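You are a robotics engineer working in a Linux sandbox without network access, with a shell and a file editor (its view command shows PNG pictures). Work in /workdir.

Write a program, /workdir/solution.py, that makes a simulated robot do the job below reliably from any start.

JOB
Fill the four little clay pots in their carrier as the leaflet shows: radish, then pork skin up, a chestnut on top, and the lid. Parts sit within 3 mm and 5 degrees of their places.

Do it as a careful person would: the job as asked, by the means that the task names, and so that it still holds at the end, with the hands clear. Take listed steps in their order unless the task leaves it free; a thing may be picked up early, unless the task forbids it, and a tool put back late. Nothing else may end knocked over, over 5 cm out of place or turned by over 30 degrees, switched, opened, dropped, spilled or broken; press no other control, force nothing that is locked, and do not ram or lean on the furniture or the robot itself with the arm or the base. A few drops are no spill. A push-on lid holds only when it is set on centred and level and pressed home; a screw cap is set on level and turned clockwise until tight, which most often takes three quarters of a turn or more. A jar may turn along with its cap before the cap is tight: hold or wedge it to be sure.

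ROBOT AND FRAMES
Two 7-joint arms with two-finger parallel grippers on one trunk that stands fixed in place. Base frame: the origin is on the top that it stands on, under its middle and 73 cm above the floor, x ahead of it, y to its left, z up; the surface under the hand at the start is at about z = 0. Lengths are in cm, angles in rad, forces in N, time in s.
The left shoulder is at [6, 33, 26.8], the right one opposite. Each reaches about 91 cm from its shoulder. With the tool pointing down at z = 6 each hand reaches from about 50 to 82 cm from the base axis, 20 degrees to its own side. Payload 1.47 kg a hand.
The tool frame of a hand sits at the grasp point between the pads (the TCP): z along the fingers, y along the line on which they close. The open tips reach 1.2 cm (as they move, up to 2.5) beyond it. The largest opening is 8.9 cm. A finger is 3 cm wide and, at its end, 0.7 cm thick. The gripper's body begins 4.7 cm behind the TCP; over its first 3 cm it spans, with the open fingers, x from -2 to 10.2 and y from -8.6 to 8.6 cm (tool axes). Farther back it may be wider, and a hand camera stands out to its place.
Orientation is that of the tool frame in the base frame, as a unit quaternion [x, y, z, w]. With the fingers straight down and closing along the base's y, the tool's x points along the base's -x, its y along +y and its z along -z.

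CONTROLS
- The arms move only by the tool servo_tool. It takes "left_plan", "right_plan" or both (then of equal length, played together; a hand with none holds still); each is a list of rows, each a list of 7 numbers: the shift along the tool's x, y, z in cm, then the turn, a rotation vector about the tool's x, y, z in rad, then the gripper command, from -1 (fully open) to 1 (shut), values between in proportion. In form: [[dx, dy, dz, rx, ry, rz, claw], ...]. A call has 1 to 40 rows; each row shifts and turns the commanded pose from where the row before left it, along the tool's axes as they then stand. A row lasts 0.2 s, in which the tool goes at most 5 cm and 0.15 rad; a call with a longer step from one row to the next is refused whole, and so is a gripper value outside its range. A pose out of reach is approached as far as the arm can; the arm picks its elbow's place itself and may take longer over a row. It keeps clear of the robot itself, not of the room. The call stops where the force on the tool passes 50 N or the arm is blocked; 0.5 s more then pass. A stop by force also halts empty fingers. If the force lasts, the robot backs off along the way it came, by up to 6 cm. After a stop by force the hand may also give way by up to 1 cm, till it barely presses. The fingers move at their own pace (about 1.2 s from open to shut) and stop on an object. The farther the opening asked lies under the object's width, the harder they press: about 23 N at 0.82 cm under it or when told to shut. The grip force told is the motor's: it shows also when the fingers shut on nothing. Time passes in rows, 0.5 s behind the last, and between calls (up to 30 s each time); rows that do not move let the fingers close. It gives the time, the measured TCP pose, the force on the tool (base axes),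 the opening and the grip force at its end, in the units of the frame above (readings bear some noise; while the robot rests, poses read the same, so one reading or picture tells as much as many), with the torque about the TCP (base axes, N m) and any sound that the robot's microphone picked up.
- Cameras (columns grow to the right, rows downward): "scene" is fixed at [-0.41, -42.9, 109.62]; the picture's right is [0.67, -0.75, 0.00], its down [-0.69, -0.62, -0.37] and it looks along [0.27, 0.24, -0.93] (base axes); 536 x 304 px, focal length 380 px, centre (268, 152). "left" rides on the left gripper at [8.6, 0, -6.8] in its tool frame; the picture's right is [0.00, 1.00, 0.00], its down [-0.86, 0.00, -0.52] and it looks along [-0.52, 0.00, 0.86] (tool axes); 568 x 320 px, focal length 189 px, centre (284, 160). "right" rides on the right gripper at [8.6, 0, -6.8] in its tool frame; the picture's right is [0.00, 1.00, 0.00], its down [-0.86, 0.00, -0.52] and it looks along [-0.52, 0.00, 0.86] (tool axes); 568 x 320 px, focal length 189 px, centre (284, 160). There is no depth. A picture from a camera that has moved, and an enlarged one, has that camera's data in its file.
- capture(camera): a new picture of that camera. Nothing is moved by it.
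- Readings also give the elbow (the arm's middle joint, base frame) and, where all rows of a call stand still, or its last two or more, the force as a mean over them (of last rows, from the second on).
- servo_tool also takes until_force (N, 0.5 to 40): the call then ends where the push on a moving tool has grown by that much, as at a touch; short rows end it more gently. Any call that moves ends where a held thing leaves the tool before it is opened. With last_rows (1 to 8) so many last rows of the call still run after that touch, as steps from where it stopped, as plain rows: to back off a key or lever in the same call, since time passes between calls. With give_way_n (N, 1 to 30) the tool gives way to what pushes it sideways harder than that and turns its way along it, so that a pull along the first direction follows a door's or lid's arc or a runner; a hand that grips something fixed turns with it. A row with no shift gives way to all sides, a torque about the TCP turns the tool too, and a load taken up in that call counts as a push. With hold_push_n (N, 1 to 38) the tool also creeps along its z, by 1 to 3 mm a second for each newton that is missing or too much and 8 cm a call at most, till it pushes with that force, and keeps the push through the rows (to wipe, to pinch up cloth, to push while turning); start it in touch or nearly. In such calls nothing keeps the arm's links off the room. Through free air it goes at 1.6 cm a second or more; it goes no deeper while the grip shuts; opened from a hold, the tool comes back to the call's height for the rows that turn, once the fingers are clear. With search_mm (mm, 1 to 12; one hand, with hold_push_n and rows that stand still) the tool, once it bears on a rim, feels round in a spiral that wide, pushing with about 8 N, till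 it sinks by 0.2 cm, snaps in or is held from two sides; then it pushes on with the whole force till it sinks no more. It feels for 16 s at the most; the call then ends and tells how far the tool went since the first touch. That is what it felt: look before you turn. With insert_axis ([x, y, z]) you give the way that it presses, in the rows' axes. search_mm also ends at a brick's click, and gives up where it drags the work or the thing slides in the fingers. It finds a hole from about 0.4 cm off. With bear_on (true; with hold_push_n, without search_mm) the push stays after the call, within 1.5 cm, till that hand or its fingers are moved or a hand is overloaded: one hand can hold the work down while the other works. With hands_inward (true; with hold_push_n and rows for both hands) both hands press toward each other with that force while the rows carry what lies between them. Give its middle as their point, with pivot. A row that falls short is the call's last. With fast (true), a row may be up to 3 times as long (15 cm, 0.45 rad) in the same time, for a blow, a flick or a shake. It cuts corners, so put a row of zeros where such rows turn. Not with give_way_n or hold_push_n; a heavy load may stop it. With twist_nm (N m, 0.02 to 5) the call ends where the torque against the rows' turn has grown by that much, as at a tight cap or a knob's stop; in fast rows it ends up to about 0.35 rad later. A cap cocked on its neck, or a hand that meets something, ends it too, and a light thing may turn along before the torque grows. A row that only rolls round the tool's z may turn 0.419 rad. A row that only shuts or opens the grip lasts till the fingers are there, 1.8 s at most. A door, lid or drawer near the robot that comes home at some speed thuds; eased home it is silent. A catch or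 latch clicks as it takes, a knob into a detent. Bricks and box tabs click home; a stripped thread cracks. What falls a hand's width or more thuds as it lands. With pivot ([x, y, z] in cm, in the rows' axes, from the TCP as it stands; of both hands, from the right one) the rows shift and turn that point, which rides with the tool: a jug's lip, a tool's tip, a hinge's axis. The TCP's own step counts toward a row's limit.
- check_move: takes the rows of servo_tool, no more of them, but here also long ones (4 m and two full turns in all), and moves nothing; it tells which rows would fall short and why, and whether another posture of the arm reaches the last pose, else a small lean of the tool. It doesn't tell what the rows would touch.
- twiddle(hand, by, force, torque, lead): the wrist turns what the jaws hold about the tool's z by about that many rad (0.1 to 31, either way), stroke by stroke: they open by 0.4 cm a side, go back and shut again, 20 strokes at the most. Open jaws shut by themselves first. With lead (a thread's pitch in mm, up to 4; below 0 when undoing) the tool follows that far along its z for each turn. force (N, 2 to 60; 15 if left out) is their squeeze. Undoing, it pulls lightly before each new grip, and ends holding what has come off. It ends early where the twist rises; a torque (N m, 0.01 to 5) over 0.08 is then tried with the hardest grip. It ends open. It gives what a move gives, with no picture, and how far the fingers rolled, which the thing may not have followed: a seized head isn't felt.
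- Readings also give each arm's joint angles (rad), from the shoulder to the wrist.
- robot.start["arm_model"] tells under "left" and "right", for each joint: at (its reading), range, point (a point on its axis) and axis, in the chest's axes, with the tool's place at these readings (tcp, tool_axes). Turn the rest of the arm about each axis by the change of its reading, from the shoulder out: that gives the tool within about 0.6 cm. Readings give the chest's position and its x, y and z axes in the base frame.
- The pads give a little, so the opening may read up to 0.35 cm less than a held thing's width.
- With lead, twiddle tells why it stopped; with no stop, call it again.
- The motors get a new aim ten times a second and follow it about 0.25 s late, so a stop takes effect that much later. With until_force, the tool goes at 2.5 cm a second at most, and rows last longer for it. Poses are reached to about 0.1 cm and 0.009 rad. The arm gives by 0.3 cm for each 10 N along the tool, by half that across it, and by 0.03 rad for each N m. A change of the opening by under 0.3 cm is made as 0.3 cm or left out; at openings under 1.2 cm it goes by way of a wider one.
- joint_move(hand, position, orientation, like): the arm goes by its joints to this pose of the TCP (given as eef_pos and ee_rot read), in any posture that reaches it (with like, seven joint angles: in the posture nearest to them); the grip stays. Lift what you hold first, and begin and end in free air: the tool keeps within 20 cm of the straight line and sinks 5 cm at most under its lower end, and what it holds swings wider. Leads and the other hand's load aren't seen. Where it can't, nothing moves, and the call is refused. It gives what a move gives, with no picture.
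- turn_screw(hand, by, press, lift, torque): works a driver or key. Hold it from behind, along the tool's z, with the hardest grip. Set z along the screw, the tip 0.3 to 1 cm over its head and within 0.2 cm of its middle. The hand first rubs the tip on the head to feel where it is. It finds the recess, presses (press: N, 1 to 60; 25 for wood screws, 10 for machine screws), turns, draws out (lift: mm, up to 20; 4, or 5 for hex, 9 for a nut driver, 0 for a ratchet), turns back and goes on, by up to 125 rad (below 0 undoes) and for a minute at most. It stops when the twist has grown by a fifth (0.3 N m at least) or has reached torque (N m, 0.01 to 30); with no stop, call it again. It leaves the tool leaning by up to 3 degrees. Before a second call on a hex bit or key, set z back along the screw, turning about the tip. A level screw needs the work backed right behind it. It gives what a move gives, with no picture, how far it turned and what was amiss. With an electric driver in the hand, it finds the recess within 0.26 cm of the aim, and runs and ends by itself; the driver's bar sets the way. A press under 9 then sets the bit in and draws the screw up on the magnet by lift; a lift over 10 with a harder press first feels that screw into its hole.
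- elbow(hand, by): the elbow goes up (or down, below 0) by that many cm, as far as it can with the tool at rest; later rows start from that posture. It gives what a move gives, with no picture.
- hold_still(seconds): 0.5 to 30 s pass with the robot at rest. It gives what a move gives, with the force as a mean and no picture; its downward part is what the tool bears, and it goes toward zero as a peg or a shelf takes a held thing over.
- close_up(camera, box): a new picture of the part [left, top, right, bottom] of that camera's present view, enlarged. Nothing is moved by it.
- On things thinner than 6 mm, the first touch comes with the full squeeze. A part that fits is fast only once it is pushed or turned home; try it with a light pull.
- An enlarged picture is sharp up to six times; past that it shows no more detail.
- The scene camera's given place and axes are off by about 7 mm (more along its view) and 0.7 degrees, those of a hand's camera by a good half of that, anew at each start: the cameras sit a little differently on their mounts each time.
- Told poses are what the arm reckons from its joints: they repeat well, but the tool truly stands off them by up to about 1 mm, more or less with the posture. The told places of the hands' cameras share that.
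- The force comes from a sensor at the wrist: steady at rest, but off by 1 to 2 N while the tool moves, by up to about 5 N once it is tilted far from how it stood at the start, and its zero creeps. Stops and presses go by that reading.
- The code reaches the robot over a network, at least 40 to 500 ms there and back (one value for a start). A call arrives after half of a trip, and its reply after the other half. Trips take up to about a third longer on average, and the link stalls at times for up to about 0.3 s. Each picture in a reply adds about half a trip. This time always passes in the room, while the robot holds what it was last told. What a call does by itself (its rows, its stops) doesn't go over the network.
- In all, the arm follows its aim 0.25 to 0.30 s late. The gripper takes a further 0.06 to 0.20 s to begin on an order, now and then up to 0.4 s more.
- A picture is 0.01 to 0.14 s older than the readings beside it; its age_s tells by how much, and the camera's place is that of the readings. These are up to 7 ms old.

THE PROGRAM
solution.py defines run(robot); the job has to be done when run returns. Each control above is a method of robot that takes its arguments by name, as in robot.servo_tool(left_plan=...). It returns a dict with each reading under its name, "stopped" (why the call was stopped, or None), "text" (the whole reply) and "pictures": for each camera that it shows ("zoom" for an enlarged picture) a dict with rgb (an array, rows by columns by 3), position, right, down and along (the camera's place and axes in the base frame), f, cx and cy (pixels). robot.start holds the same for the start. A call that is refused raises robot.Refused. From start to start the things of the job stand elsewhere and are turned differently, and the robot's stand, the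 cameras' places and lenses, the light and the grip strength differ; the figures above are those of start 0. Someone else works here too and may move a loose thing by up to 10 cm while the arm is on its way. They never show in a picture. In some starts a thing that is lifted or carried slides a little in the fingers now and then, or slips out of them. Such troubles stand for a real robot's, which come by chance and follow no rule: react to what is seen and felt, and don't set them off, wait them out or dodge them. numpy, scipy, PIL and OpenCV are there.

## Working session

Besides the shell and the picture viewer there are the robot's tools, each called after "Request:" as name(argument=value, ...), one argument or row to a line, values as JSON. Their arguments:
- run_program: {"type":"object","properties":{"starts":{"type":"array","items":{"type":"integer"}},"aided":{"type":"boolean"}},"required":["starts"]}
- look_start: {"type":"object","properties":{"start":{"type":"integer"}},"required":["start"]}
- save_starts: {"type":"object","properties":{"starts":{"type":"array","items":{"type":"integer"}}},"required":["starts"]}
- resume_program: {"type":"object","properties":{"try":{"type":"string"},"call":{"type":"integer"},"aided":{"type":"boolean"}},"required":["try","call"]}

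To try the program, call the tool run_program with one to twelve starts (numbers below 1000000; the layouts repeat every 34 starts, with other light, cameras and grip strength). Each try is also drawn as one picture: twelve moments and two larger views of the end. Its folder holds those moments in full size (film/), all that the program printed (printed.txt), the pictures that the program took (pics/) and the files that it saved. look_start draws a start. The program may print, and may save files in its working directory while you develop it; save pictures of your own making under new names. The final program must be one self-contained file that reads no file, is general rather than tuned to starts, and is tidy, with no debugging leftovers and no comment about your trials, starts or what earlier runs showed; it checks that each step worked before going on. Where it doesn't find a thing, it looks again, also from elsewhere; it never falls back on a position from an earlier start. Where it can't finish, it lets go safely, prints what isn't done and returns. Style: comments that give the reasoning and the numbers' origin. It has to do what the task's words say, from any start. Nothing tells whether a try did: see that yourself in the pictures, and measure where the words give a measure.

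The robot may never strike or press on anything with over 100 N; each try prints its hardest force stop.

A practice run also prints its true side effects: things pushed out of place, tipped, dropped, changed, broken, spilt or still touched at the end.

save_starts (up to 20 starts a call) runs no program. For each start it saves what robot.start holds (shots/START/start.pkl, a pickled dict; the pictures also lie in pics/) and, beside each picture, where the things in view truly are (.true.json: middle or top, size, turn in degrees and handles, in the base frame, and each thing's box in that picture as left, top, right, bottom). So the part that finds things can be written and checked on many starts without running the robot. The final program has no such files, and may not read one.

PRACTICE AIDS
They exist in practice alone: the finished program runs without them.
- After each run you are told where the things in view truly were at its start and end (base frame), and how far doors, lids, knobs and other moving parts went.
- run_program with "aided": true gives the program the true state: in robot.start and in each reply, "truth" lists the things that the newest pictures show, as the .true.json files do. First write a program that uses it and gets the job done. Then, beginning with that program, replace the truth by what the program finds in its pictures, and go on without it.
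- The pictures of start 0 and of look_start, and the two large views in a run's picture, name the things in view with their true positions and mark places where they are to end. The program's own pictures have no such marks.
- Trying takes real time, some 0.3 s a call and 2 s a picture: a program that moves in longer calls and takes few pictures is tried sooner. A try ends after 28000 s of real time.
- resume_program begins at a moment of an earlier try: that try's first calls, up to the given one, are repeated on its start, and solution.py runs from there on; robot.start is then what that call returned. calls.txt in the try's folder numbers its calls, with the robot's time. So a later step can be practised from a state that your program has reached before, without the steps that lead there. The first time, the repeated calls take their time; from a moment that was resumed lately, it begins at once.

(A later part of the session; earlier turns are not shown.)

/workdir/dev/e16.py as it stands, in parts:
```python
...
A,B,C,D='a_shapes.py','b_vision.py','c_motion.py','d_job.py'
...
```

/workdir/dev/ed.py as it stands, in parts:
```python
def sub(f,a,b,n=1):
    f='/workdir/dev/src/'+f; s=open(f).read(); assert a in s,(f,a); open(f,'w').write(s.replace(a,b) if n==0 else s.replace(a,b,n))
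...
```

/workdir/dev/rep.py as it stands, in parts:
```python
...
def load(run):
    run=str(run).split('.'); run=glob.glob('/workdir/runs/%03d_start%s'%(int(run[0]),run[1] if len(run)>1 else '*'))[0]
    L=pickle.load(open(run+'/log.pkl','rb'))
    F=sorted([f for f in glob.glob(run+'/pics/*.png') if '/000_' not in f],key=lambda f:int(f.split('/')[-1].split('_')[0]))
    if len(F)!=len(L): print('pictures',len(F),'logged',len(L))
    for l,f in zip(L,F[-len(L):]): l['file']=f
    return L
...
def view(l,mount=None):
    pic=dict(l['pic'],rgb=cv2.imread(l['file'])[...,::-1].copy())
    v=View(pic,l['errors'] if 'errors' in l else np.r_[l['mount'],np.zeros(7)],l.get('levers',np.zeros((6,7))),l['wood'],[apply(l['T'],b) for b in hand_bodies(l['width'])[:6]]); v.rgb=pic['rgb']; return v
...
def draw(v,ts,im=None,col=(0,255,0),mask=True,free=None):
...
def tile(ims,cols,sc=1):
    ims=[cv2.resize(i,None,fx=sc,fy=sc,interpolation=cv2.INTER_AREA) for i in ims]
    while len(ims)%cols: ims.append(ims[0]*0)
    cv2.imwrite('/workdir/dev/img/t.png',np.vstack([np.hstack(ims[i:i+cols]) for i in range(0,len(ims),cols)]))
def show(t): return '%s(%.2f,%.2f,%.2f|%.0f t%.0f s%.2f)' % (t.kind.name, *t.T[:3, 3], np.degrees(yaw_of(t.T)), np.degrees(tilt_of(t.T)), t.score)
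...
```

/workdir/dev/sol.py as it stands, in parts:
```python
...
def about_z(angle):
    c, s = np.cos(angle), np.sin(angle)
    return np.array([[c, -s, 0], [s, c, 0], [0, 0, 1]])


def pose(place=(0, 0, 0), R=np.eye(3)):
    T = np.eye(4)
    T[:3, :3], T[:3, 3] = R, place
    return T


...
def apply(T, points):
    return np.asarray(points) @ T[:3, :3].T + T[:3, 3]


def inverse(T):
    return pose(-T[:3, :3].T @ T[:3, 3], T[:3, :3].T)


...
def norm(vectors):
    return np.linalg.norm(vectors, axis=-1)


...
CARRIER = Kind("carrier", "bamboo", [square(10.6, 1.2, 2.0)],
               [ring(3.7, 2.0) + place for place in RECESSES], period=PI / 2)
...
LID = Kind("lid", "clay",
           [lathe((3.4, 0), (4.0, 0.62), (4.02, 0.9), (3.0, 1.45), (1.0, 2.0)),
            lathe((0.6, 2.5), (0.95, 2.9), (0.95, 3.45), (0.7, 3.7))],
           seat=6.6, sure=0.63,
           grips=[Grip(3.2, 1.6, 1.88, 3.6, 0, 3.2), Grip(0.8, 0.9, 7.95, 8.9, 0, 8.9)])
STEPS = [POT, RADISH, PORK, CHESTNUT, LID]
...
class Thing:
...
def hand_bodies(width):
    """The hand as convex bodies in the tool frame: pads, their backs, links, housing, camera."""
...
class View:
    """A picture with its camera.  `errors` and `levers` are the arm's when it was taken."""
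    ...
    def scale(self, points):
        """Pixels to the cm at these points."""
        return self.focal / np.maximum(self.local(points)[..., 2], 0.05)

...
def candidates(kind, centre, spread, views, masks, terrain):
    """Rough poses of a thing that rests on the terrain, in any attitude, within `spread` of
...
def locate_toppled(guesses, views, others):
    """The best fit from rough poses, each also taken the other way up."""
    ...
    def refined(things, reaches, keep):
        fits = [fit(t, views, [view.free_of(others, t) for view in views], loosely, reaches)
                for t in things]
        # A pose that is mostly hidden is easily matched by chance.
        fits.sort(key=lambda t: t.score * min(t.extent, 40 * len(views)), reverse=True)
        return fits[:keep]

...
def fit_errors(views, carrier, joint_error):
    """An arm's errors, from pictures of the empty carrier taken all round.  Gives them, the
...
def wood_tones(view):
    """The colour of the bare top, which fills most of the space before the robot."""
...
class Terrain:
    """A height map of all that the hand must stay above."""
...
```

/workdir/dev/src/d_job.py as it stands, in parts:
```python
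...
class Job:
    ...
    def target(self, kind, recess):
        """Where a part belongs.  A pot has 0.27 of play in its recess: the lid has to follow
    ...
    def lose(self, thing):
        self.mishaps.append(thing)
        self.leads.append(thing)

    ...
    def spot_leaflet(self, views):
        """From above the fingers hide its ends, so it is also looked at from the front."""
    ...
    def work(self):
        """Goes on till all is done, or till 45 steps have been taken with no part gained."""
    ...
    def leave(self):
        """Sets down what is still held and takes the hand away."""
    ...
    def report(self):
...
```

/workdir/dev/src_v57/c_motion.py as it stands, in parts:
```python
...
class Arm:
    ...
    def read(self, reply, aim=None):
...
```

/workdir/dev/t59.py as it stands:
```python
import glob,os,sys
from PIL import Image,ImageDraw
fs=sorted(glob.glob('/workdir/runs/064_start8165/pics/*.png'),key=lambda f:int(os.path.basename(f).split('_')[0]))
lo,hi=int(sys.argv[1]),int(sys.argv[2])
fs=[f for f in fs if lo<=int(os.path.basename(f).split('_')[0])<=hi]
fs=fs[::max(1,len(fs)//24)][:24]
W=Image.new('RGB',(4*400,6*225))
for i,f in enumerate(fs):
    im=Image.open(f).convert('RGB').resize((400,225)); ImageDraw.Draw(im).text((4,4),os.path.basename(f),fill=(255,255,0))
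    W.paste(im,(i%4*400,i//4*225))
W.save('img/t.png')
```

```bash
cd /workdir/dev; grep -n "^def outline" -A120 src/b_vision.py | sed -n 1,150p; cat /workdir/runs/064_start8165/pics/764_zoom.json; ls /workdir/runs/064_start8165/pics | grep png | head -40 | tr '\n' ' '; sed -n 500,515p src/c_motion.py; cat rep.py | head -30
```

```text
168:def outline(kind, T, view, free, spacing=0.35):
169-    """Points of the shape (own frame) on its visible edges, and their outward pixel normals."""
170-    bodies = list(kind.solids) + list(kind.marks)
171-    shown = [view.project(apply(T, body)).astype(np.float32) for body in bodies]
172-    hulls = [cv2.convexHull(pixels, returnPoints=False)[:, 0] for pixels in shown]
173-    scale = view.scale(apply(T, kind.middle))
174-    found = []
175-    for i, (body, pixels, a) in enumerate(zip(bodies, shown, hulls)):
176-        b = np.roll(a, -1)
177-        sides = pixels[b] - pixels[a]
178-        ends = np.r_[0, np.cumsum(norm(sides))]
179-        count = int(np.clip(ends[-1] / scale / spacing, 54, 96))
180-        at = (np.arange(count) + 0.5) * ends[-1] / count
181-        k = np.clip(np.searchsorted(ends, at) - 1, 0, len(a) - 1)
182-        share = ((at - ends[k]) / np.maximum(norm(sides[k]), 1e-6))[:, None]
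183-        spots = pixels[a[k]] + share * sides[k]
184-        normals = sides[k][:, ::-1] * (1, -1) / np.maximum(norm(sides[k]), 1e-6)[:, None]
185-        normals *= np.sign(np.sum(normals * (spots - spots.mean(0))))
186-        keep = view.sees(spots, free)
187-        for j in range(len(kind.solids)):
188-            if i != j and i < len(kind.solids) and not (kind is LID and i == 1):
189-                other = shown[j][hulls[j]]
190-                keep &= [cv2.pointPolygonTest(other, (float(u), float(v)), True) < -0.05 * scale
191-                         for u, v in spots]
192-        points = body[a[k]] + share * (body[b[k]] - body[a[k]])
193-        found.append((points[keep], normals[keep], np.full(keep.sum(), i)))
194-    return [np.concatenate(column) for column in zip(*found)]
195-
196-
197-def find_edges(view, colour, pixels, normals, reach):
198-    """Along each normal, the offset in pixels of the likeliest edge, and whether there is one."""
199-    steps = np.arange(-np.ceil(reach) - 4, np.ceil(reach) + 4.1, 1.0 if reach > 8 else 0.5)
200-    pitch = steps[1] - steps[0]
201-    lines = pixels[:, None] + steps[:, None] * normals[:, None]
202-    across = normals[:, None, ::-1] * (1, -1)
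203-    profile = np.mean([sample(view.roots, lines + k * across) for k in (-2, -1, 0, 1, 2)], 0)
204-    slope = norm(gaussian_filter1d(profile, 1 / pitch, axis=1, order=1, mode="nearest")) / pitch
205-    # An edge with the thing's colour inside and another outside beats a shadow's edge.
206-    own = view.colours[colour]
207-    shift = 3 * normals[:, None]
208-    value = np.sqrt(slope) * (0.6 + sample(own, lines - shift) * (1 - sample(own, lines + shift)))
209-    peak = (slope >= np.roll(slope, 1, 1)) & (slope >= np.roll(slope, -1, 1)) & (slope > 0.08)
210-    value *= peak * (abs(steps) <= reach) * (1 - 0.3 * (steps / reach) ** 2)
211-    k = np.clip(value.argmax(1), 1, len(steps) - 2)
212-    rows = np.arange(len(k))
213-    a, b, c = slope[rows, k - 1], slope[rows, k], slope[rows, k + 1]
214-    between = np.clip(0.5 * (a - c) / np.minimum(a - 2 * b + c, -1e-9), -0.5, 0.5)
215-    return steps[k] + pitch * between, value[rows, k] > 0
216-
217-
218-def fit(thing, views, masks, freedom, reaches=(0.5, 0.3, 0.2, 0.12, 0.1), axes=np.eye(3)):
219-    """Moves a shape till its outline lies on the pictures' edges.
220-
221-    `freedom` holds the expected errors of the first guess: three shifts and three turns
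222-    along `axes`.  The score is the share of the outline that ends within 0.6 mm of an edge.
223-    """
224-    kind, centre = thing.kind, thing.middle
225-
226-    def moved(x):
227-        R = turn(axes @ x[3:])
228-        return pose(centre - R @ centre + axes @ x[:3], R) @ thing.T
229-
230-    x, freedom = np.zeros(6), np.asarray(freedom, float)
231-    for reach in reaches:
232-        T = moved(x)
233-        nudged = [moved(x + 1e-3 * e) for e in np.eye(6)]
234-        slopes, gaps, tolerances, total = [], [], [], 0
235-        for view, free in zip(views, masks):
236-            points, normals, _ = outline(kind, T, view, free)
237-            if len(points) == 0:
238-                continue
239-            scale, pixels = view.scale(apply(T, kind.middle)), view.project(apply(T, points))
240-            offsets, ok = find_edges(view, kind.colour, pixels, normals, max(reach * scale, 2))
241-            slope = [np.sum((view.project(apply(N, points)) - pixels) * normals, 1) for N in nudged]
242-            slopes.append(np.stack(slope, 1)[ok] / scale / 1e-3)
243-            gaps.append(offsets[ok] / scale)
244-            tolerances.append(np.full(ok.sum(), max(0.06, 0.8 / scale)))
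245-            total += len(points)
246-        if total < 12:
247-            return Thing(kind, T, 0.0)
248-        J, gap, step = np.vstack(slopes), np.concatenate(gaps), np.zeros(6)
249-        for width in (reach, reach / 2, reach / 4, reach / 4):
250-            # Neighbouring edge points err together, so each counts as good to 0.1 only.
251-            weight = 1 / (1 + ((gap - J @ step) / width) ** 2) / 0.1 ** 2
252-            step = np.linalg.solve((J.T * weight) @ J + np.diag(freedom ** -2),
253-                                   (J.T * weight) @ gap - x / freedom ** 2)
254-        x = x + step
255-        miss = (gap - J @ step) / np.concatenate(tolerances)
256-    extent = max(total, 30)
257-    return Thing(kind, moved(x), np.exp(-miss ** 2).sum() / extent, extent)
258-
259-
260-IN_PLACE = (0.1, 0.1, 0.05, 0.004, 0.004, 0.01)
261-ON_A_SURFACE = (1, 1, 0.15, 0.004, 0.004, 0.3)
262-IN_A_POT = (1, 1, 1.5, 0.004, 0.004, 0.3)
263-ANY_WAY = (1, 1, 1, 0.1, 0.1, 0.3)
264-
265-
266-def spun(thing, angle):
267-    """The same thing turned about its own upright axis."""
268-    return Thing(thing.kind, thing.T @ pose(R=about_z(angle)))
269-
270-
271-def refit(guess, views, masks, freedom, wide=False):
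272-    """The best fit from first guesses round a pose: gloss can fool the search by colour.
273-    A wide search covers all the room that there is in a pot, at every yaw."""
274-    period = guess.kind.period
275-    shifts = np.vstack([np.zeros(3), ring(0.5, 0, 6)] + [ring(1.1, 0, 12)] * wide)
276-    turns = np.arange(0, period, PI / 12) if wide else (0, 0.2, -0.2)
277-    starts = [spun(Thing(guess.kind, pose(shift) @ guess.T), angle)
278-              for shift in shifts for angle in (turns if period else (0,))]
279-    fits = [fit(start, views, masks, freedom, (0.3, 0.2, 0.12)) for start in starts]
280-    return fit(max(fits, key=lambda t: t.score), views, masks, freedom, (0.12, 0.1))
281-
282-
283-def refit_chestnut(guess, view, free):
284-    """A chestnut in its pot, seen from above.  One picture tells the distance badly, so the fit
285-    is moved along the line of sight to the known height."""
286-    thing = refit(guess, [view], [free], IN_A_POT, wide=True)
287-    sight = apply(thing.T, (0, 0, CHESTNUT.height)) - view.camera[:3, 3]
288-    thing.T[:3, 3] += sight * (CHESTNUT.seat - thing.T[2, 3]) / sight[2]
{"position": [23.1, -33.61, 18.51], "right": [1.0, -0.0011, -0.0022], "down": [-0.0005, -0.9703, 0.2416], "along": [-0.0024, -0.2416, -0.9703], "f": 389.4, "cx": 285.0, "cy": 243.6, "age_s": 0.053}000_left.png 000_right.png 000_scene.png 012_left.png 016_left.png 019_left.png 023_zoom.png 026_zoom.png 030_zoom.png 033_zoom.png 037_zoom.png 041_zoom.png 044_left.png 048_left.png 060_right.png 064_zoom.png 068_zoom.png 072_zoom.png 075_zoom.png 080_zoom.png 084_zoom.png 087_right.png 091_right.png 1001_right.png 1004_right.png 1007_right.png 1010_right.png 1013_zoom.png 1017_zoom.png 1021_zoom.png 1025_zoom.png 1028_right.png 1034_right.png 1037_zoom.png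 103_left.png 1040_zoom.png 1043_zoom.png 1046_zoom.png 1049_right.png 1052_right.png         else:
            focal, centre = self.lens
            around = apply(inverse(self.T @ self.eye), point) + ring(radius, 0, 4)
            pixels = centre + focal * around[:, :2] / np.maximum(around[:, 2:], 1)
            half = np.clip((np.ptp(pixels, axis=0) / 2 / centre).max(), 1 / 6, 1) * centre
            middle = np.clip((pixels.max(0) + pixels.min(0)) / 2, half, 2 * centre - half)
            box = [int(round(v)) for v in (*(middle - half), *(middle + half))]
            picture = self.robot.close_up(camera=self.side, box=box)["pictures"]["zoom"]
        if self.wood is None:
            self.wood = wood_tones(View(picture, self.errors, self.levers()))
        hand = [apply(self.T, body) for body in hand_bodies(self.width)[:6]]
        return View(picture, self.errors, self.levers(), self.wood, hand)
import sys,pickle,glob,numpy as np,cv2
sys.path.insert(0,'/workdir/dev')
from sol import *
def load(run):
    run=str(run).split('.'); run=glob.glob('/workdir/runs/%03d_start%s'%(int(run[0]),run[1] if len(run)>1 else '*'))[0]
    L=pickle.load(open(run+'/log.pkl','rb'))
    F=sorted([f for f in glob.glob(run+'/pics/*.png') if '/000_' not in f],key=lambda f:int(f.split('/')[-1].split('_')[0]))
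    if len(F)!=len(L): print('pictures',len(F),'logged',len(L))
    for l,f in zip(L,F[-len(L):]): l['file']=f
    return L
K={k.name:k for k in STEPS+[CARRIER]}
def view(l,mount=None):
    pic=dict(l['pic'],rgb=cv2.imread(l['file'])[...,::-1].copy())
    v=View(pic,l['errors'] if 'errors' in l else np.r_[l['mount'],np.zeros(7)],l.get('levers',np.zeros((6,7))),l['wood'],[apply(l['T'],b) for b in hand_bodies(l['width'])[:6]]); v.rgb=pic['rgb']; return v
def things(l): return [Thing(K[n],T,s) for n,T,s in l['things']]
def draw(v,ts,im=None,col=(0,255,0),mask=True,free=None):
    if im is None:
        im=v.rgb[...,::-1].copy()
        if mask: im[cv2.morphologyEx(v.free,cv2.MORPH_GRADIENT,np.ones((2,2)))>0]=(255,128,0)
    for t in ts:
        if v.local(t.middle)[2]<1: continue
        p,n,i=outline(t.kind,t.T,v,v.free if free is None else free)
        if len(p)==0: continue
        for u in v.project(apply(t.T,p)): cv2.circle(im,(int(round(u[0])),int(round(u[1]))),int(v.focal>200),col,-1)
    return im
def tile(ims,cols,sc=1):
    ims=[cv2.resize(i,None,fx=sc,fy=sc,interpolation=cv2.INTER_AREA) for i in ims]
    while len(ims)%cols: ims.append(ims[0]*0)
    cv2.imwrite('/workdir/dev/img/t.png',np.vstack([np.hstack(ims[i:i+cols]) for i in range(0,len(ims),cols)]))
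def show(t): return '%s(%.2f,%.2f,%.2f|%.0f t%.0f s%.2f)' % (t.kind.name, *t.T[:3, 3], np.degrees(yaw_of(t.T)), np.degrees(tilt_of(t.T)), t.score)
```

```bash
cd /workdir/dev; python3 t59.py 783 900
```

```text
(no output)
```

View /workdir/dev/img/t.png

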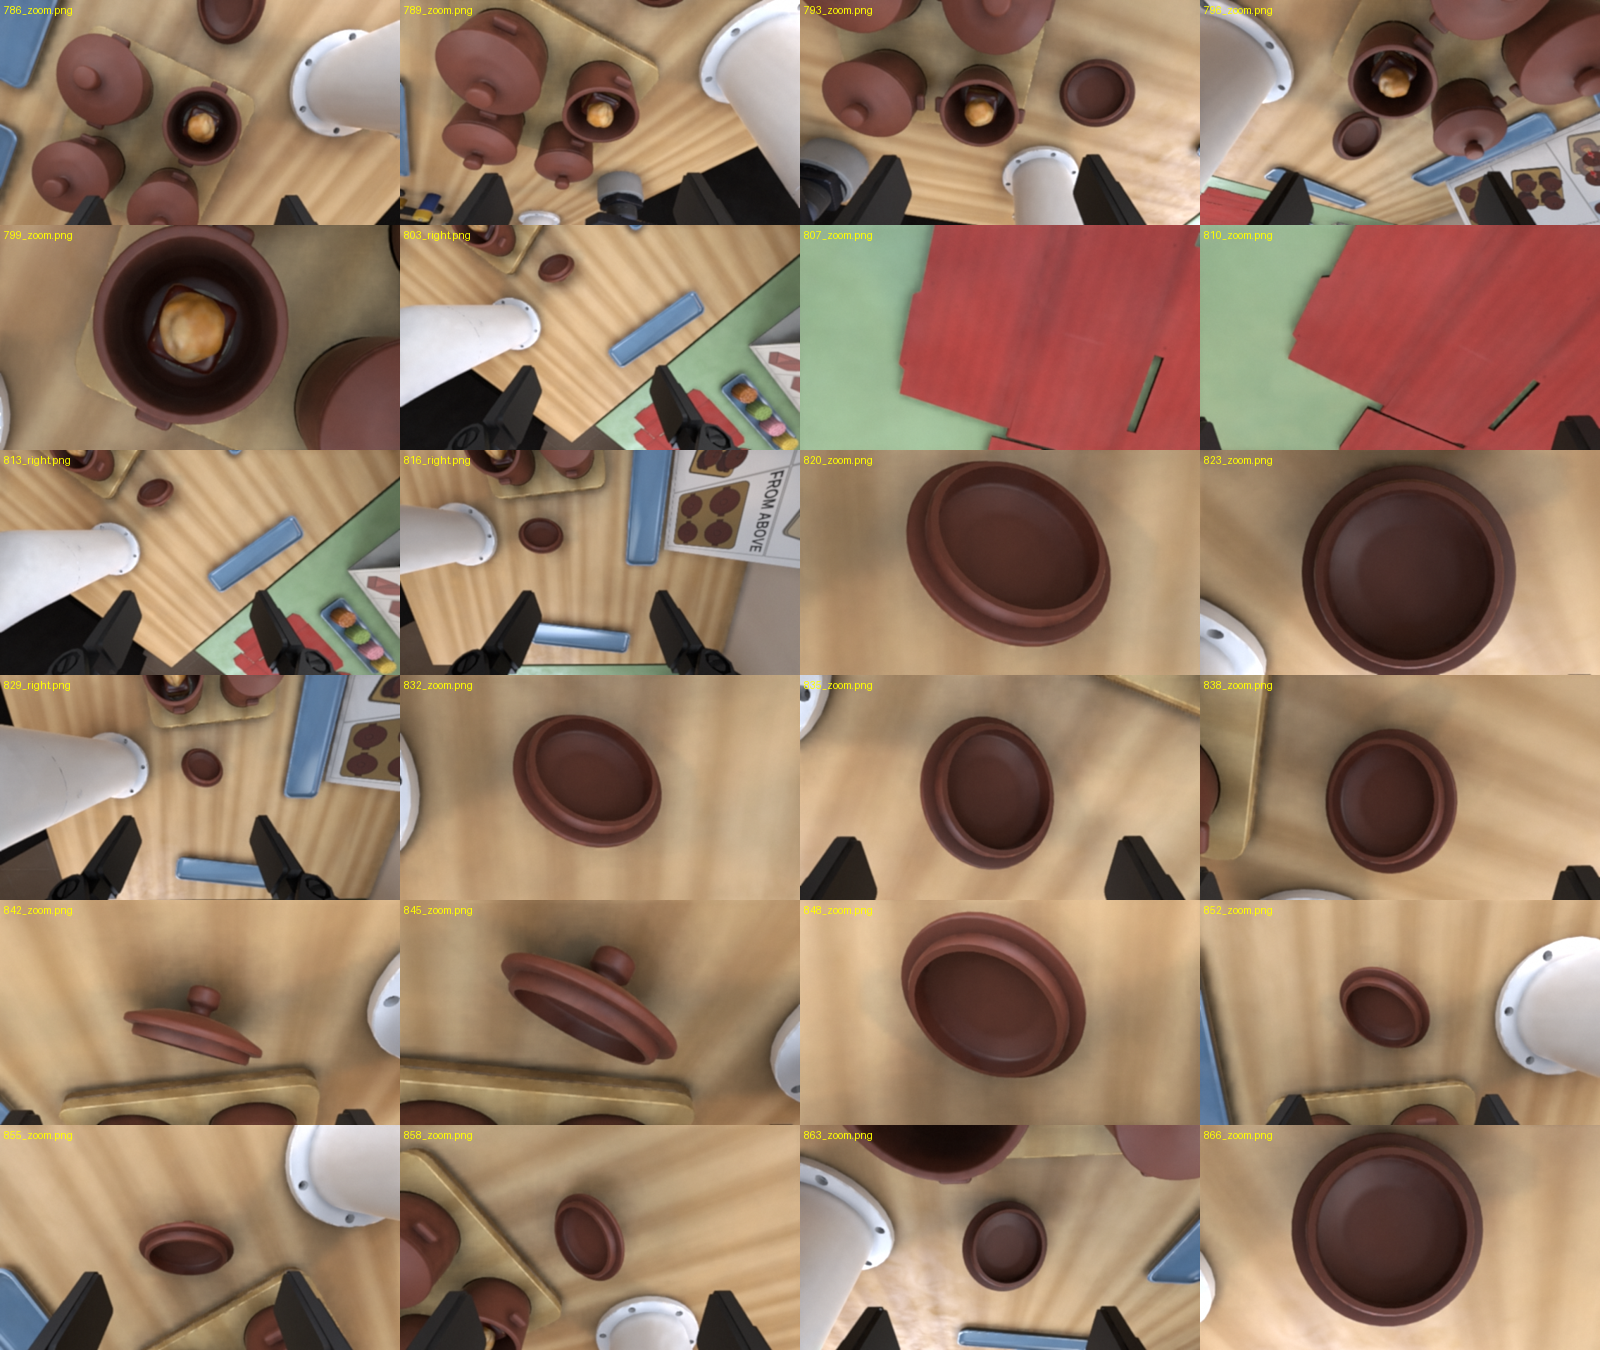

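```bash
cd /workdir/dev; cat > t60.py <<'EOF'
from rep import *
import json,time
P='/workdir/runs/064_start8165/pics/'
def pic(n):
    f=glob.glob(P+'%03d_*.png'%n)[0]
    return dict(json.load(open(f[:-4]+'.json')),rgb=cv2.imread(f)[...,::-1].copy())
Z=np.zeros((6,7))
wood=wood_tones(View(pic(60),np.zeros(13),Z))
def V(n,e):
    p=pic(n); v=View(p,e,Z,wood); 
    # hand from the told camera
    eye=pose((8.6,0,-6.8),Rotation.from_matrix(np.array([[0,1,0],[-0.86,0,-0.52],[-0.52,0,0.86]]).T).as_matrix())
    T=v.told@inverse(eye)
    v=View(p,e,Z,wood,[apply(T,b) for b in hand_bodies(8.9)[:6]]); v.rgb=p['rgb']; return v
cal=[V(n,np.zeros(13)) for n in (64,68,72,75,80,84)]
car=Thing(CARRIER,pose((23.8,-14.5,0),about_z(np.radians(-84))))
e,T,sh=fit_errors(cal,car,0); print(e[:6],T[:2,3],sh)
car.T=T
terr=Terrain([car],(60,-14),[(6,33),(6,-33),(0,0)])
for ns in ([764,768,771,776,779,782],[832,835,838,842,845,848],[852,855,858,863,866]):
    views=[V(n,e) for n in ns]
    t0=time.time()
    g=candidates(LID,np.array([22.7,-33.4,2]),3,views[:4],[v.free for v in views[:4]],terr)
    a=locate_toppled(g,views[:4],[car]); b=locate_toppled([a]+g[:4],views,[car])
    print(show(a),a.extent,show(b),b.extent,b.middle,time.time()-t0)
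    if ns[0]==764: tile([draw(v,[b]) for v in views],3)
EOF
cat src/*.py > sol.py; grep -v '# DBG$' sol.py > s2.py; mv s2.py sol.py; python3 t60.py
```

```text
[0.31027259 0.13441869 0.85320856 0.00138179 0.00432659 0.00225812] [ 23.69990811 -14.60299967] 0.9944367176634215
lid(23.29,-32.38,3.45|137 t138 s0.51) 472 lid(23.29,-32.37,3.45|175 t138 s0.52) 698 [ 22.9697537  -32.95774792   2.70137429] 2.385786771774292
lid(23.29,-32.35,3.48|-92 t137 s0.49) 473 lid(23.28,-32.38,3.44|-94 t138 s0.51) 699 [ 22.95956672 -32.96416593   2.6966795 ] 2.442924737930298
lid(23.31,-32.41,3.41|164 t138 s0.44) 467 lid(23.29,-32.40,3.41|-145 t138 s0.45) 593 [ 22.95267813 -32.98868217   2.67354405] 2.178205966949463
```

View /workdir/dev/img/t.png

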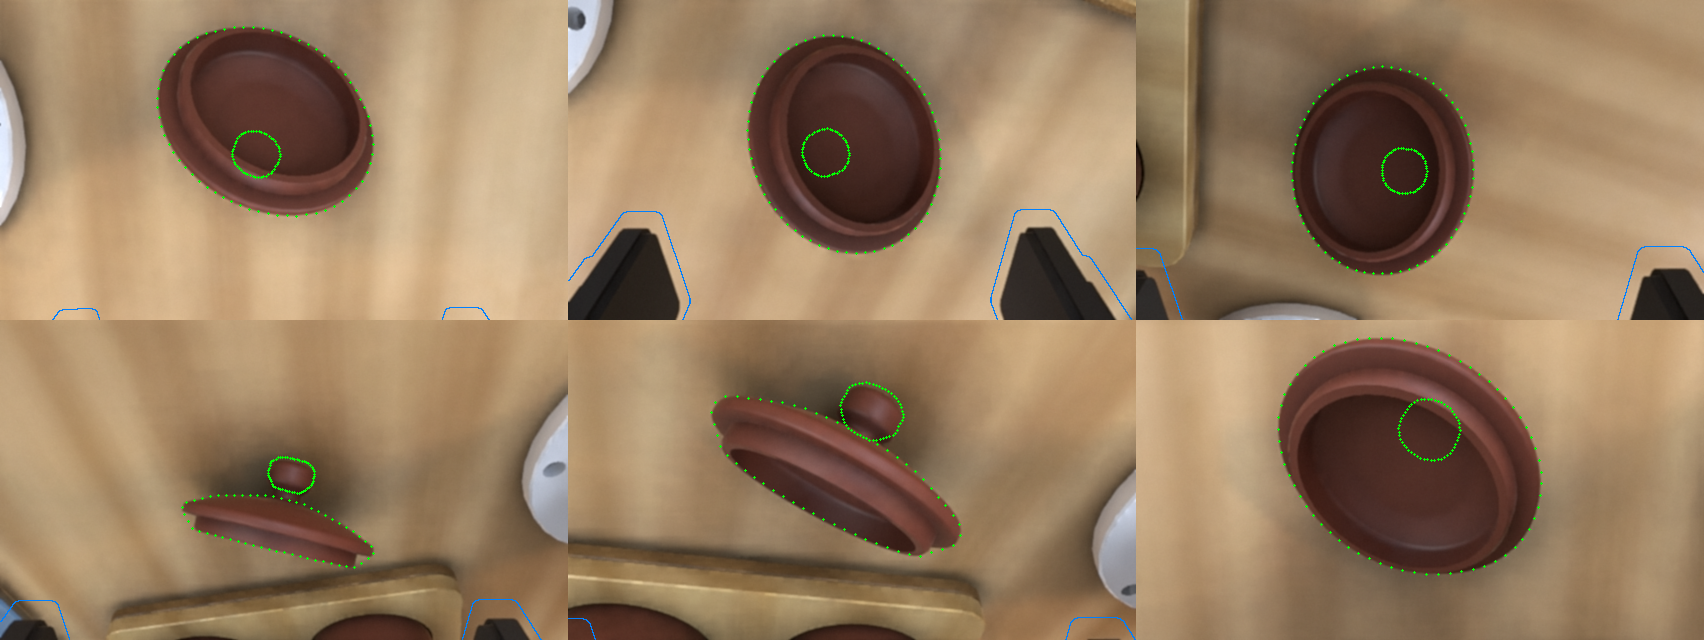

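```bash
cd /workdir/dev; cat > e38.py <<'EOF'
from ed import *
sub('b_vision.py','''    scale = view.scale(apply(T, kind.middle))
    found = []
    for i, (body''','''    scale = view.scale(apply(T, kind.middle))
    knob_in_front = kind is LID and apply(inverse(T), view.camera[:3, 3])[2] > 0
    found = []
    for i, (body''')
sub('b_vision.py','not (kind is LID and i == 1):','not (knob_in_front and i == 1):')
sub('b_vision.py','''        # A pose that is mostly hidden is easily matched by chance.
        fits.sort(key=lambda t: t.score * min(t.extent, 40 * len(views)), reverse=True)
''','''        # A pose that is mostly hidden is easily matched by chance.  With a lid every edge point
        # counts, as its faint knob is most of what tells which way up it lies.
        enough = np.inf if kind is LID else 40 * len(views)
        fits.sort(key=lambda t: t.score * min(t.extent, enough), reverse=True)
''')
EOF
PYTHONPATH=. python3 e38.py; cat src/*.py | grep -v '# DBG$' > sol.py; cat >> t60.py <<'EOF'
print('upright')
import itertools
for ns,c in (([686,690,694,698,701],None),([738,741],None),([708,711],None)):
    try: views=[V(n,e) for n in ns]
    except IndexError: views=[V(n,e) for n in ns[1:]]
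    v=views[-1]; ray=v.camera[:3,:3]@np.r_[(v.size/2-v.centre)/v.focal,1]; c=v.camera[:3,3]+ray*(1.5-v.camera[2,3])/ray[2]
    g=candidates(LID,c,3,views[:4],[v.free for v in views[:4]],terr)
    a=locate_toppled(g,views[:4],[car]); b=locate_toppled([a]+g[:4],views,[car])
    print(show(a),a.extent,show(b),b.extent)
EOF
python3 t60.py; cat debug.py; ls exp*; sed -n 100,122p src/c_motion.py
```

```text
[0.31027259 0.13441869 0.85320856 0.00138179 0.00432659 0.00225812] [ 23.69990811 -14.60299967] 0.9944367176634215
lid(23.29,-32.38,3.45|92 t138 s0.70) 310 lid(23.29,-32.38,3.45|138 t138 s0.69) 472 [ 22.96760077 -32.96062198   2.70415835] 2.1313884258270264
lid(22.77,-33.29,2.27|37 t42 s0.47) 466 lid(23.28,-32.38,3.44|-94 t138 s0.68) 473 [ 22.95883078 -32.96311151   2.7000157 ] 2.1308465003967285
lid(23.30,-32.41,3.41|-146 t138 s0.71) 266 lid(23.29,-32.40,3.41|-144 t138 s0.75) 339 [ 22.95125186 -32.98770632   2.67559878] 1.9294428825378418
upright
lid(29.68,-44.93,0.05|69 t0 s0.77) 490 lid(29.68,-44.93,0.05|69 t0 s0.77) 490
lid(29.68,-44.95,0.08|100 t0 s0.80) 248 lid(29.68,-44.95,0.08|100 t0 s0.80) 248
lid(19.51,-47.38,0.05|101 t0 s0.81) 247 lid(19.51,-47.38,0.05|101 t0 s0.81) 247


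# ================= dev only
import pickle as _pk, time as _time
_LOG = []; _MODEL = []; _REAL = {}; _TRUTH = {}
_snap = Arm.snap
class _Spy:
    def __init__(s, r): s._r = r; s.start = r.start; s.Refused = r.Refused; s.n = 0; s.last = None; s.time = 0
    def __getattr__(s, name):
        f = getattr(s._r, name)
        def call(**kw):
            s.n += 1; t0 = _time.time(); r = f(**kw); _REAL[name] = _REAL.get(name, 0) + _time.time() - t0; s.last = r; s.time = r.get('time_s', s.time)
            if name == 'check_move' and 'every row is in reach' not in r['text']: print('   CHECK', s.n, r['text'][:260].replace('\n', ' '))
            if name == 'servo_tool' and r['stopped']: print('   STOP', s.n, r['stopped'][:150], r['left_force'], r['right_force'])
            if name == 'servo_tool' and ('ound' in r['text']): print('   SOUND', s.n, [l for l in r['text'].split('\n') if 'ound' in l])
            return r
        return call
def _snap2(self, point=None, radius=None):
    v = _snap(self, point, radius); r = self.robot.last
    pic = list(r['pictures'].values())[0]
    v.n = self.robot.n; print('   pic', v.n, 'elbow', np.round(self.elbow)) if self.elbow[2] < 42 else 0; v.truth = r.get('truth')
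    _LOG.append(dict(n=v.n, side=self.side, pic={k: pic[k] for k in pic if k != 'rgb'}, T=self.T, width=self.width, errors=self.errors, levers=self.levers(), wood=self.wood,
                     point=point, joints=self.joints, truth=v.truth, things=[(t.kind.name, t.T.copy(), t.score) for t in _JOB[0].things()],
                     load=self.load and (self.load.kind.name, self.load.T), leaflet=_JOB[0].leaflet, stacks=[len(s) for s in _JOB[0].stacks]))
    return v
Arm.snap = _snap2
_JOB = []
_init = Job.__init__
def _init2(self, robot):
    _init(self, robot); _JOB[:] = [self]; _pk.dump({k: robot.start[k] for k in robot.start if k != 'pictures'}, open('start.pkl', 'wb'))
Job.__init__ = _init2
def show(t): return '%s(%.2f,%.2f,%.2f|%.0f t%.0f s%.2f)' % (t.kind.name, *t.T[:3, 3], np.degrees(yaw_of(t.T)), np.degrees(tilt_of(t.T)), t.score)
_run = run
def run(robot):
    t0 = _time.time()
    import sys, io
    out = sys.stdout; buf = open('log.txt', 'w'); sys.stdout = buf
    try: _run(_Spy(robot))
    except Exception:
        import traceback; traceback.print_exc(file=buf)
    finally:
        buf.write('real %s cpu %.0f\n' % ({k: round(v) for k, v in _REAL.items()}, _time.process_time()))
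        sys.stdout = out; buf.close(); _pk.dump(_LOG, open('log.pkl', 'wb'))
        L = open('log.txt').read().strip().split('\n')
        print(L[-2][:150], '| real %.0f s' % (_time.time() - t0))
def _freeze(job):
    ids = {}
    def enc(x):
        if isinstance(x, Thing): return ('T', ids.setdefault(id(x), len(ids)), x.kind.name, x.T.tolist(), float(x.score))
        if isinstance(x, Kind): return ('K', x.name)
        if isinstance(x, Grip): return None
        if isinstance(x, type): return ('Y', x.__name__)
        if isinstance(x, Arm): return ('A', x.side)
        if isinstance(x, np.ndarray): return ('N', x.tolist())
        if isinstance(x, np.generic): return x.item()
        if isinstance(x, Counter): return ('C', [(enc(k), v) for k, v in x.items()])
        if isinstance(x, dict): return ('D', [(k, enc(v)) for k, v in x.items() if k not in ('robot', 'arms', 'setbacks', 'trail', 'chain', 'flaws')])
        if isinstance(x, (list, tuple, set)): return (type(x).__name__, [enc(v) for v in x])
        return x
    return enc(dict(job=job.__dict__, left=job.arms['left'].__dict__, right=job.arms['right'].__dict__))
_STATES = {}
_step = Job.step
def _step2(self):
    _STATES[self.robot.n] = _freeze(self); _pk.dump(_STATES, open('states.pkl', 'wb'))
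    return _step(self)
Job.step = _step2
exp1.py
exp_a.py
exp_al.py
exp_drag.py
exp_esc.py
exp_go.py
exp_joint.py
exp_mast.py
exp_mast2.py
exp_mast3.py
exp_nut.py
exp_nut2.py
exp_one.py
exp_post.py
exp_survey.py

    def __init__(self, robot, side):
        self.robot, self.side = robot, side
        model = robot.start["arm_model"][side]
        points = np.array(model["point"]) + robot.start["chest position"]
        self.chain = list(zip(points, np.array(model["axis"]), model["at"]))
        self.shoulder = points[0]
        self.sense = -np.sign(model["axis"][0][2])      # of the last joint against the heading
        self.opening = 8.9
        self.load = None            # what it holds, in the tool frame
        self.grip = None            # and how
        self.lost = None            # what has just slipped out, where it was at that moment
        self.trail = []             # the routes that it has taken
        self.errors = np.zeros(13)  # of its camera's place and turn, and of its 7 joints' readings
        self.error = np.eye(4)      # what those of the joints add to the TCP's told place and axes
        self.wood = None            # the top's colour as its camera shows it
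        self.saw_carrier = None     # where it found the carrier while it measured `errors`
        self.read(robot.start)
        picture = robot.start["pictures"][side]
        self.eye = inverse(self.T) @ View(picture, self.errors, self.levers()).told
        self.lens = picture["f"], np.array([picture["cx"], picture["cy"]])

    def levers(self):
```

```bash
cd /workdir/dev; ls | tr '\n' ' '; grep -l "states.pkl" *.py *.sh; cat mkres.py res*.py 2>/dev/null | head -80; sed -n 744,765p ../runs/064_start8165/calls.txt; head -3 ../runs/064_start8165/calls.txt
```

```text
_res.py _x.py build.sh cal0.py cal1.py cal2.py chk.py col.py debug.py drops.py drops2.py e1.py e10.py e11.py e12.py e13.py e14.py e15.py e16.py e17.py e18.py e19.py e2.py e20.py e21.py e22.py e23.py e24.py e25.py e26.py e27.py e28.py e29.py e3.py e30.py e31.py e32.py e33.py e34.py e35.py e36.py e37.py e38.py e4.py e5.py e6.py e7.py e8.py e9.py ed.py exp1.py exp_a.py exp_al.py exp_drag.py exp_esc.py exp_go.py exp_joint.py exp_mast.py exp_mast2.py exp_mast3.py exp_nut.py exp_nut2.py exp_one.py exp_post.py exp_survey.py feat.py fin.py final_v51.py final_v53.py final_v56.py final_v57.py g.py hov.pkl img inpot.pkl lastpics.py layouts.txt lib0.py mkresume.py mkset.py mont.py montage.py mount0.pkl mount1.pkl nut.npy nut.py o1.txt o2.txt plotlay.py prof.py red.pkl rep.py shape.py slides.py smoke.py sol.py sol_old.py src src_v22 src_v34 src_v41 src_v48 src_v51 src_v53 src_v56 src_v57 st.py start.pkl sum.sh t1.py t10.py t11.py t12.npy t12.py t13.py t14.py t15.py t16.py t17.py t18.py t19.py t2.py t20.py t21.py t22.py t23.py t24.py t25.py t26.py t27.pkl t27.py t28.py t29.py t3.py t30.py t31.py t32.py t33.py t34.py t35.py t36.py t37.py t38.py t39.py t4.py t40.py t41.py t42.py t43.py t44.py t45.py t46.py t47.py t48.py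 t49.py t5.py t50.py t51.py t52.py t53.py t54.py t55.py t56.pkl t56.py t57.py t58.py t59.py t6.py t60.py t7.py t8.py t9.py thaw.py topple.py tr.py tri.py vis0.py debug.py
mkresume.py
rep.py
t3.py
744 1116.4 s elbow
745 1116.6 s check_move
746 1120.7 s servo_tool
747 1120.8 s capture
748 1122.3 s elbow
749 1122.5 s check_move
750 1126.1 s servo_tool
751 1126.3 s close_up
752 1126.5 s check_move
753 1128.6 s servo_tool
754 1128.7 s close_up
755 1129.1 s check_move
756 1132.5 s servo_tool
757 1132.7 s capture
758 1133.0 s check_move
759 1135.9 s servo_tool
760 1136.0 s capture
761 1136.3 s check_move
762 1138.5 s servo_tool
763 1138.7 s close_up
764 1139.0 s check_move
765 1142.5 s servo_tool
1 1.2 s servo_tool
2 2.9 s servo_tool
3 3.1 s check_move
```

Request:
save_starts(
  starts=[8165],
)

```text
shots/8165: start.pkl, pics/000_scene.true.json, pics/000_right.true.json, pics/000_left.true.json
```

```bash
cd /workdir/dev; cat mkresume.py thaw.py; sed -n 221,235p src/d_job.py; sed -n 325,340p src/d_job.py
```

```text
# mkresume.py RUN.START CALL exp.py -> solution.py that restores the job's state at the last step at or before CALL
import sys,pickle,subprocess,glob
r,s=sys.argv[1].split('.'); run=glob.glob('/workdir/runs/%03d_start%s'%(int(r),s))[0]
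S=pickle.load(open(run+'/states.pkl','rb')); n=max(k for k in S if k<=int(sys.argv[2]))
src=open('/workdir/dev/thaw.py').read()+'''
_STATE = %r
def run(robot):
    robot.n = %d; job = _thaw(_STATE, robot, True)
    experiment(job)
'''%(S[n],n)
open('/workdir/dev/_res.py','w').write(src+open(sys.argv[3]).read())
subprocess.run(['/workdir/dev/build.sh','dev','/workdir/dev/_res.py'])
print('resume',run.split('/')[-1],'at call',n)
def _thaw(state, robot, read=False):
    K = {k.name: k for k in STEPS + [CARRIER]}; made = {}
    arms = {s: Arm.__new__(Arm) for s in ('left', 'right')}
    def dec(x):
        if not isinstance(x, tuple): return x
        if x[0] == 'T': return made.setdefault(x[1], Thing(K[x[2]], np.array(x[3]), x[4]))
        if x[0] == 'Y': return globals()[x[1]]
        if x[0] == 'K': return K[x[1]]
        if x[0] == 'A': return arms[x[1]]
        if x[0] == 'N': return np.array(x[1])
        if x[0] == 'C': return Counter({dec(k): v for k, v in x[1]})
        if x[0] == 'D': return {k: dec(v) for k, v in x[1]}
        return dict(list=list, tuple=tuple, set=set)[x[0]](dec(v) for v in x[1])
    d = dec(state); init = Arm.__init__; Arm.__init__ = lambda *a: None
    job = Job(robot); Arm.__init__ = init
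    job.__dict__.update(d['job']); job.arms = arms
    job.duds = [x if isinstance(x, tuple) else (x, Setback) for x in job.duds]
    if d['job'].get('lead'): job.leads.append(job.lead)
    for s, a in arms.items():
        a.__dict__.update(d[s]); a.robot = robot; a.trail = []
        t = a.load or a.lost; a.grip = t and t.kind.grips[0]
        if read: a.read(robot.start, a.aim)
    return job
    def spot_leaflet(self, views):
        """From above the fingers hide its ends, so it is also looked at from the front."""
        x, y = self.carrier.T[:2, 3]
        for aside in (-8, 8):
            point = np.array([x + 20, y + aside, 0])
            poses = self.camera_poses(point, [(0.5, 0.25), (0.3, 0.3)], 42, (0.1, -0.2, 0.4))
            views = views + self.view_from(poses)
        near = grid(np.arange(x + 8, x + 40, 0.4), np.arange(y - 25, y + 25, 0.5), (0,))
        (x, y, _), value = best_placing(views, leaflet_probes(), near)
        print("leaflet", np.round([x, y, value], 2))  # DBG
        found = value > 1.55    # the true place scores 2 or more, its best rival 1.5
        if found:
            self.leaflet = (x, y)
        return found

    def find_station(self):
        """The hands go up and back, where nothing stands, and the left one looks ahead."""
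        for arm in (self.arms["right"], self.arms["left"]):
            x, y, _ = arm.aim[:3, 3]
            arm.back_off(pose((min(x, 38), y, 33), arm.aim[:3, :3]))
        self.take_arm("left")
        views = []
        for y in (-5, -17, 10):
            self.arm.wood = None
            poses = self.camera_poses(np.array([30, y, 0]), [(-0.2, 0.4)], 42, (0.1, 0.5))
            views += self.view_from(poses)
            # Of the carrier's four equal turns, the leaflet's has the ears running left to right.
            if views and self.spot_carrier(views, (30, y), -PI / 2) and self.spot_leaflet(views):
                return self.detect(views)
        raise Setback("the carrier and the leaflet are not in sight")
```

```bash
cd /workdir/dev; cat > mk65.py <<'EOF'
from rep import *
import json,subprocess
P='/workdir/runs/064_start8165/pics/'
def pic(n):
    f=glob.glob(P+'%03d_*.png'%n)[0]
    return dict(json.load(open(f[:-4]+'.json')),rgb=cv2.imread(f)[...,::-1].copy())
Z=np.zeros((6,7)); D={}
eye=pose((8.6,0,-6.8),Rotation.from_matrix(np.array([[0,1,0],[-0.86,0,-0.52],[-0.52,0,0.86]]).T).as_matrix())
for side,w,ns in (('left',12,(23,26,30,33,37,41)),('right',60,(64,68,72,75,80,84))):
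    wood=wood_tones(View(pic(w),np.zeros(13),Z))
    def V(n):
        p=pic(n); T=View(p,np.zeros(13),Z,wood).told@inverse(eye)
        return View(p,np.zeros(13),Z,wood,[apply(T,b) for b in hand_bodies(8.9)[:6]])
    e,T,sh=fit_errors([V(n) for n in ns],Thing(CARRIER,pose((23.8,-14.5,0),about_z(np.radians(-84)))),0)
    D[side]=(e.tolist(),np.array(wood).tolist(),T.tolist()); print(side,sh)
S=pickle.load(open('/workdir/shots/8165/start.pkl','rb'))
for p in S['pictures'].values(): p['rgb']=None
def plain(x):
    if isinstance(x,dict): return {k:plain(v) for k,v in x.items() if k not in('text','truth')}
    if isinstance(x,(list,tuple)): return [plain(v) for v in x]
    if isinstance(x,(np.ndarray,np.generic)): return x.tolist()
    return x
open('_res.py','w').write('''
_S=%r
_D=%r
def run(robot):
    now=robot.start
    for p in _S['pictures'].values(): p['rgb']=np.zeros((320,568,3),np.uint8)
    robot.start=_S; job=Job(robot); robot.start=now
    for s,a in job.arms.items():
        a.errors=np.array(_D[s][0]); a.wood=np.array(_D[s][1]); a.saw_carrier=np.array(_D[s][2])[:3,3]; a.read(now)
    job.carrier=Thing(CARRIER,np.array(_D['right'][2]),0.9); job.arm=job.arms['right']; job.kind=LID
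    for i in range(4):
        for k in STEPS:
            T=job.target(k,i)
            if k is LID and norm(T[:2,3]-(19.1,-20.3))<2: continue
            job.stacks[i].append(Thing(k,T,0.8))
    job.spot_leaflet([])
    job.lose(Thing(LID,pose((20,-26,9))))
    try: job.work()
    finally: job.leave()
    job.report()
'''%(plain(S),D))
subprocess.run(['./build.sh','dev','_res.py'])
EOF
python3 mk65.py; sed -n 138,160p src/c_motion.py
```

```text
left 0.9576094510076442
right 0.9944367176634215
    def read(self, reply, aim=None):
        def reading(name):
            return reply[f"{self.side}_{name}"]

        told = pose(reading("eef_pos"), Rotation.from_quat(reading("ee_rot")).as_matrix())
        self.width, self.pinch = reading("width"), reading("finger_force")
        self.joints, self.elbow = np.array(reading("joint angles")), np.array(reading("elbow"))
        commanded = None if aim is None else self.as_told(aim)
        correction = motion(self.levers() @ self.errors[6:])
        self.T = correction @ told
        self.error = pose((self.T - told)[:3, 3], correction[:3, :3])
        # Rows go on from the pose last commanded, which the arm holds to about 0.5 mm.
        self.aim = self.T
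        if commanded is not None:
            aim = self.as_true(commanded)
            off, twist = aim[:3, 3] - self.T[:3, 3], turn_vector(self.T[:3, :3].T @ aim[:3, :3])
            self.aim = pose(self.T[:3, 3] + off * 0.06 / max(norm(off), 0.06),
                            self.T[:3, :3] @ turn(twist * 0.005 / max(norm(twist), 0.005)))

    # The wrist lies 24.7 behind the TCP, and the forearm ends 7.6 beside it.  Upper arm and
    # forearm span 64.9 when straight and 13.1 when folded; a little less with the elbow swung out.
    # The last joint cannot turn the heading through the arm's own bearing.
```

Request:
resume_program(
  try="064_start8165",
  call=760,
)

```text
start 8165: the program ran to its end; ended at 1293 s after 109 calls; force stops 0; side effects: none; picture: runs/066_start8165/film.png
truly, at the start (base frame, cm): bamboo carrier middle [23.8, -14.5, 1.0], turned -84.0 degrees; little clay pot middle [16.2, 6.3, 3.1], turned -14.0 degrees; radish round middle [43.0, 18.3, 1.3], turned -90.0 degrees; braised pork square middle [43.8, -16.1, 1.8], turned -87.0 degrees; glazed chestnut middle [20.4, -57.5, 1.4], turned -98.0 degrees; little clay lid middle [20.1, -33.9, 1.9], turned -76.0 degrees; little clay pot middle [4.2, 17.7, 3.1], turned -92.0 degrees; radish round middle [43.0, 11.1, 1.3], turned -90.0 degrees; braised pork square middle [43.6, -22.7, 1.8], turned -97.0 degrees; glazed chestnut middle [26.3, -58.4, 1.4], turned -48.0 degrees; little clay lid middle [19.5, -47.4, 1.9], turned -94.0 degrees; little clay pot middle [31.1, 3.6, 3.1], turned 1.0 degrees; radish round middle [43.0, 3.9, 1.3], turned -90.0 degrees; braised pork square middle [43.4, -29.3, 1.8], turned -89.0 degrees; glazed chestnut middle [32.2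, -59.1, 1.4], turned 2.0 degrees; little clay lid middle [33.8, -32.5, 1.9], turned -95.0 degrees
truly, at the end (base frame, cm): bamboo carrier middle [23.8, -14.5, 1.0], turned -84.0 degrees; little clay pot middle [29.4, -19.2, 4.1], turned -84.0 degrees; radish round middle [28.3, -8.9, 2.4], turned -132.0 degrees; braised pork square middle [18.0, -9.9, 4.4], turned -84.0 degrees; little clay lid middle [28.3, -8.9, 8.5], turned -24.0 degrees; little clay pot middle [28.4, -8.8, 4.1], turned -84.0 degrees; radish round middle [29.4, -19.2, 2.4], turned -127.0 degrees; braised pork square middle [19.1, -20.3, 4.4], turned 6.0 degrees; little clay lid middle [29.4, -19.3, 8.5], turned -23.0 degrees; little clay pot middle [19.1, -20.3, 4.1], turned 96.0 degrees; radish round middle [18.0, -9.9, 2.4], turned -126.0 degrees; braised pork square middle [28.3, -8.8, 4.4], turned -84.0 degrees; little clay lid middle [18.1, -9.9, 8.5], turned -34.0 degrees; little clay pot middle [18.0, -9.9, 4.1], turned 95.0 degrees; radish round middle [19.2, -20.4, 2.4], turned -128.0 degrees; braised pork square middle [29.4, -19.2, 4.4], turned -84.0 degrees
done [5, 5, 5, 5] time 1293.0 | real 235 s
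```

```bash
cd /workdir; cat runs/066_start8165/log.txt | grep -v "CHECK\|pic " | cut -c1-200
```

```text
leaflet [ 47.7  -14.6    2.41]
missing lid(19.10,-20.37,6.18|-84 t1 s0.63) True
finds None
search lid(23.00,-33.60,0.00|-84 t0 s0.69) lid(23.30,-32.36,3.47|59 t137 s0.71) 311
closer lid(23.30,-32.37,3.47|4 t138 s0.68) 472
gripped lid 7.96 20.3 at [ 23.   -33.06   3.15]
held lid [-0.19 -0.01  0.13] score 0.74
aside lid(23.30,-32.37,3.47|4 t138 s0.68) pitch -1.75 [ 35.         -39.60299967   0.        ]
search lid(34.00,-36.60,0.00|-84 t0 s0.88) lid(34.06,-36.70,0.06|-41 t0 s0.73) 490
closer lid(34.06,-36.71,0.06|-85 t0 s0.76) 737
== lid 73 1237.0
stays 0.62
pot pot(19.06,-20.31,1.00|-84 t0 s0.80) pot(19.08,-20.37,1.06|-84 t0 s0.95)
potoff 4 0.06 -0.1
examine lid(34.06,-36.71,0.06|-85 t0 s0.77) lid(34.07,-36.72,0.03|-83 t0 s0.81)
   match 0.96 floor 0.03
gripped lid 1.89 21.0 at [ 34.13 -36.7    4.84]
held lid [-0.07 -0.02 -0.06] score 0.82
stays 0.70
   STOP 94 stopped in row 26 (right hand): the force on the tool changed by as much as was asked; the commanded pose now lies on the row's line, as far along as  [0.0, 0.0, 0.2] [0.0, -0.3, 0.4]
touch True [ 0.01  0.06 -0.01]
pot pot(19.08,-20.37,1.06|-84 t0 s0.80) pot(19.06,-20.35,1.02|-84 t0 s0.84)
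potoff 5 0.04 -0.0
placed lid(19.05,-20.34,6.57|-85 t1 s0.81) shift 0.02 yaw 0.0 
aside right -1.2 [ 0.  -0.2 -1.1  1.8 -0.2  1.4 -1.9]
   now [-1.2 -0.1 -0.   1.8  0.   1.4 -2. ]
aside right -2.2 [-1.6 -0.1 -0.6  1.8 -0.1  1.4 -2. ]
   now [-2.  -0.1 -0.2  1.8 -0.   1.4 -2. ]
All four pots are filled and lidded.
done [5, 5, 5, 5] time 1293.0
real {'check_move': 21, 'servo_tool': 157, 'capture': 8, 'elbow': 13, 'close_up': 22, 'joint_move': 3} cpu 12
```

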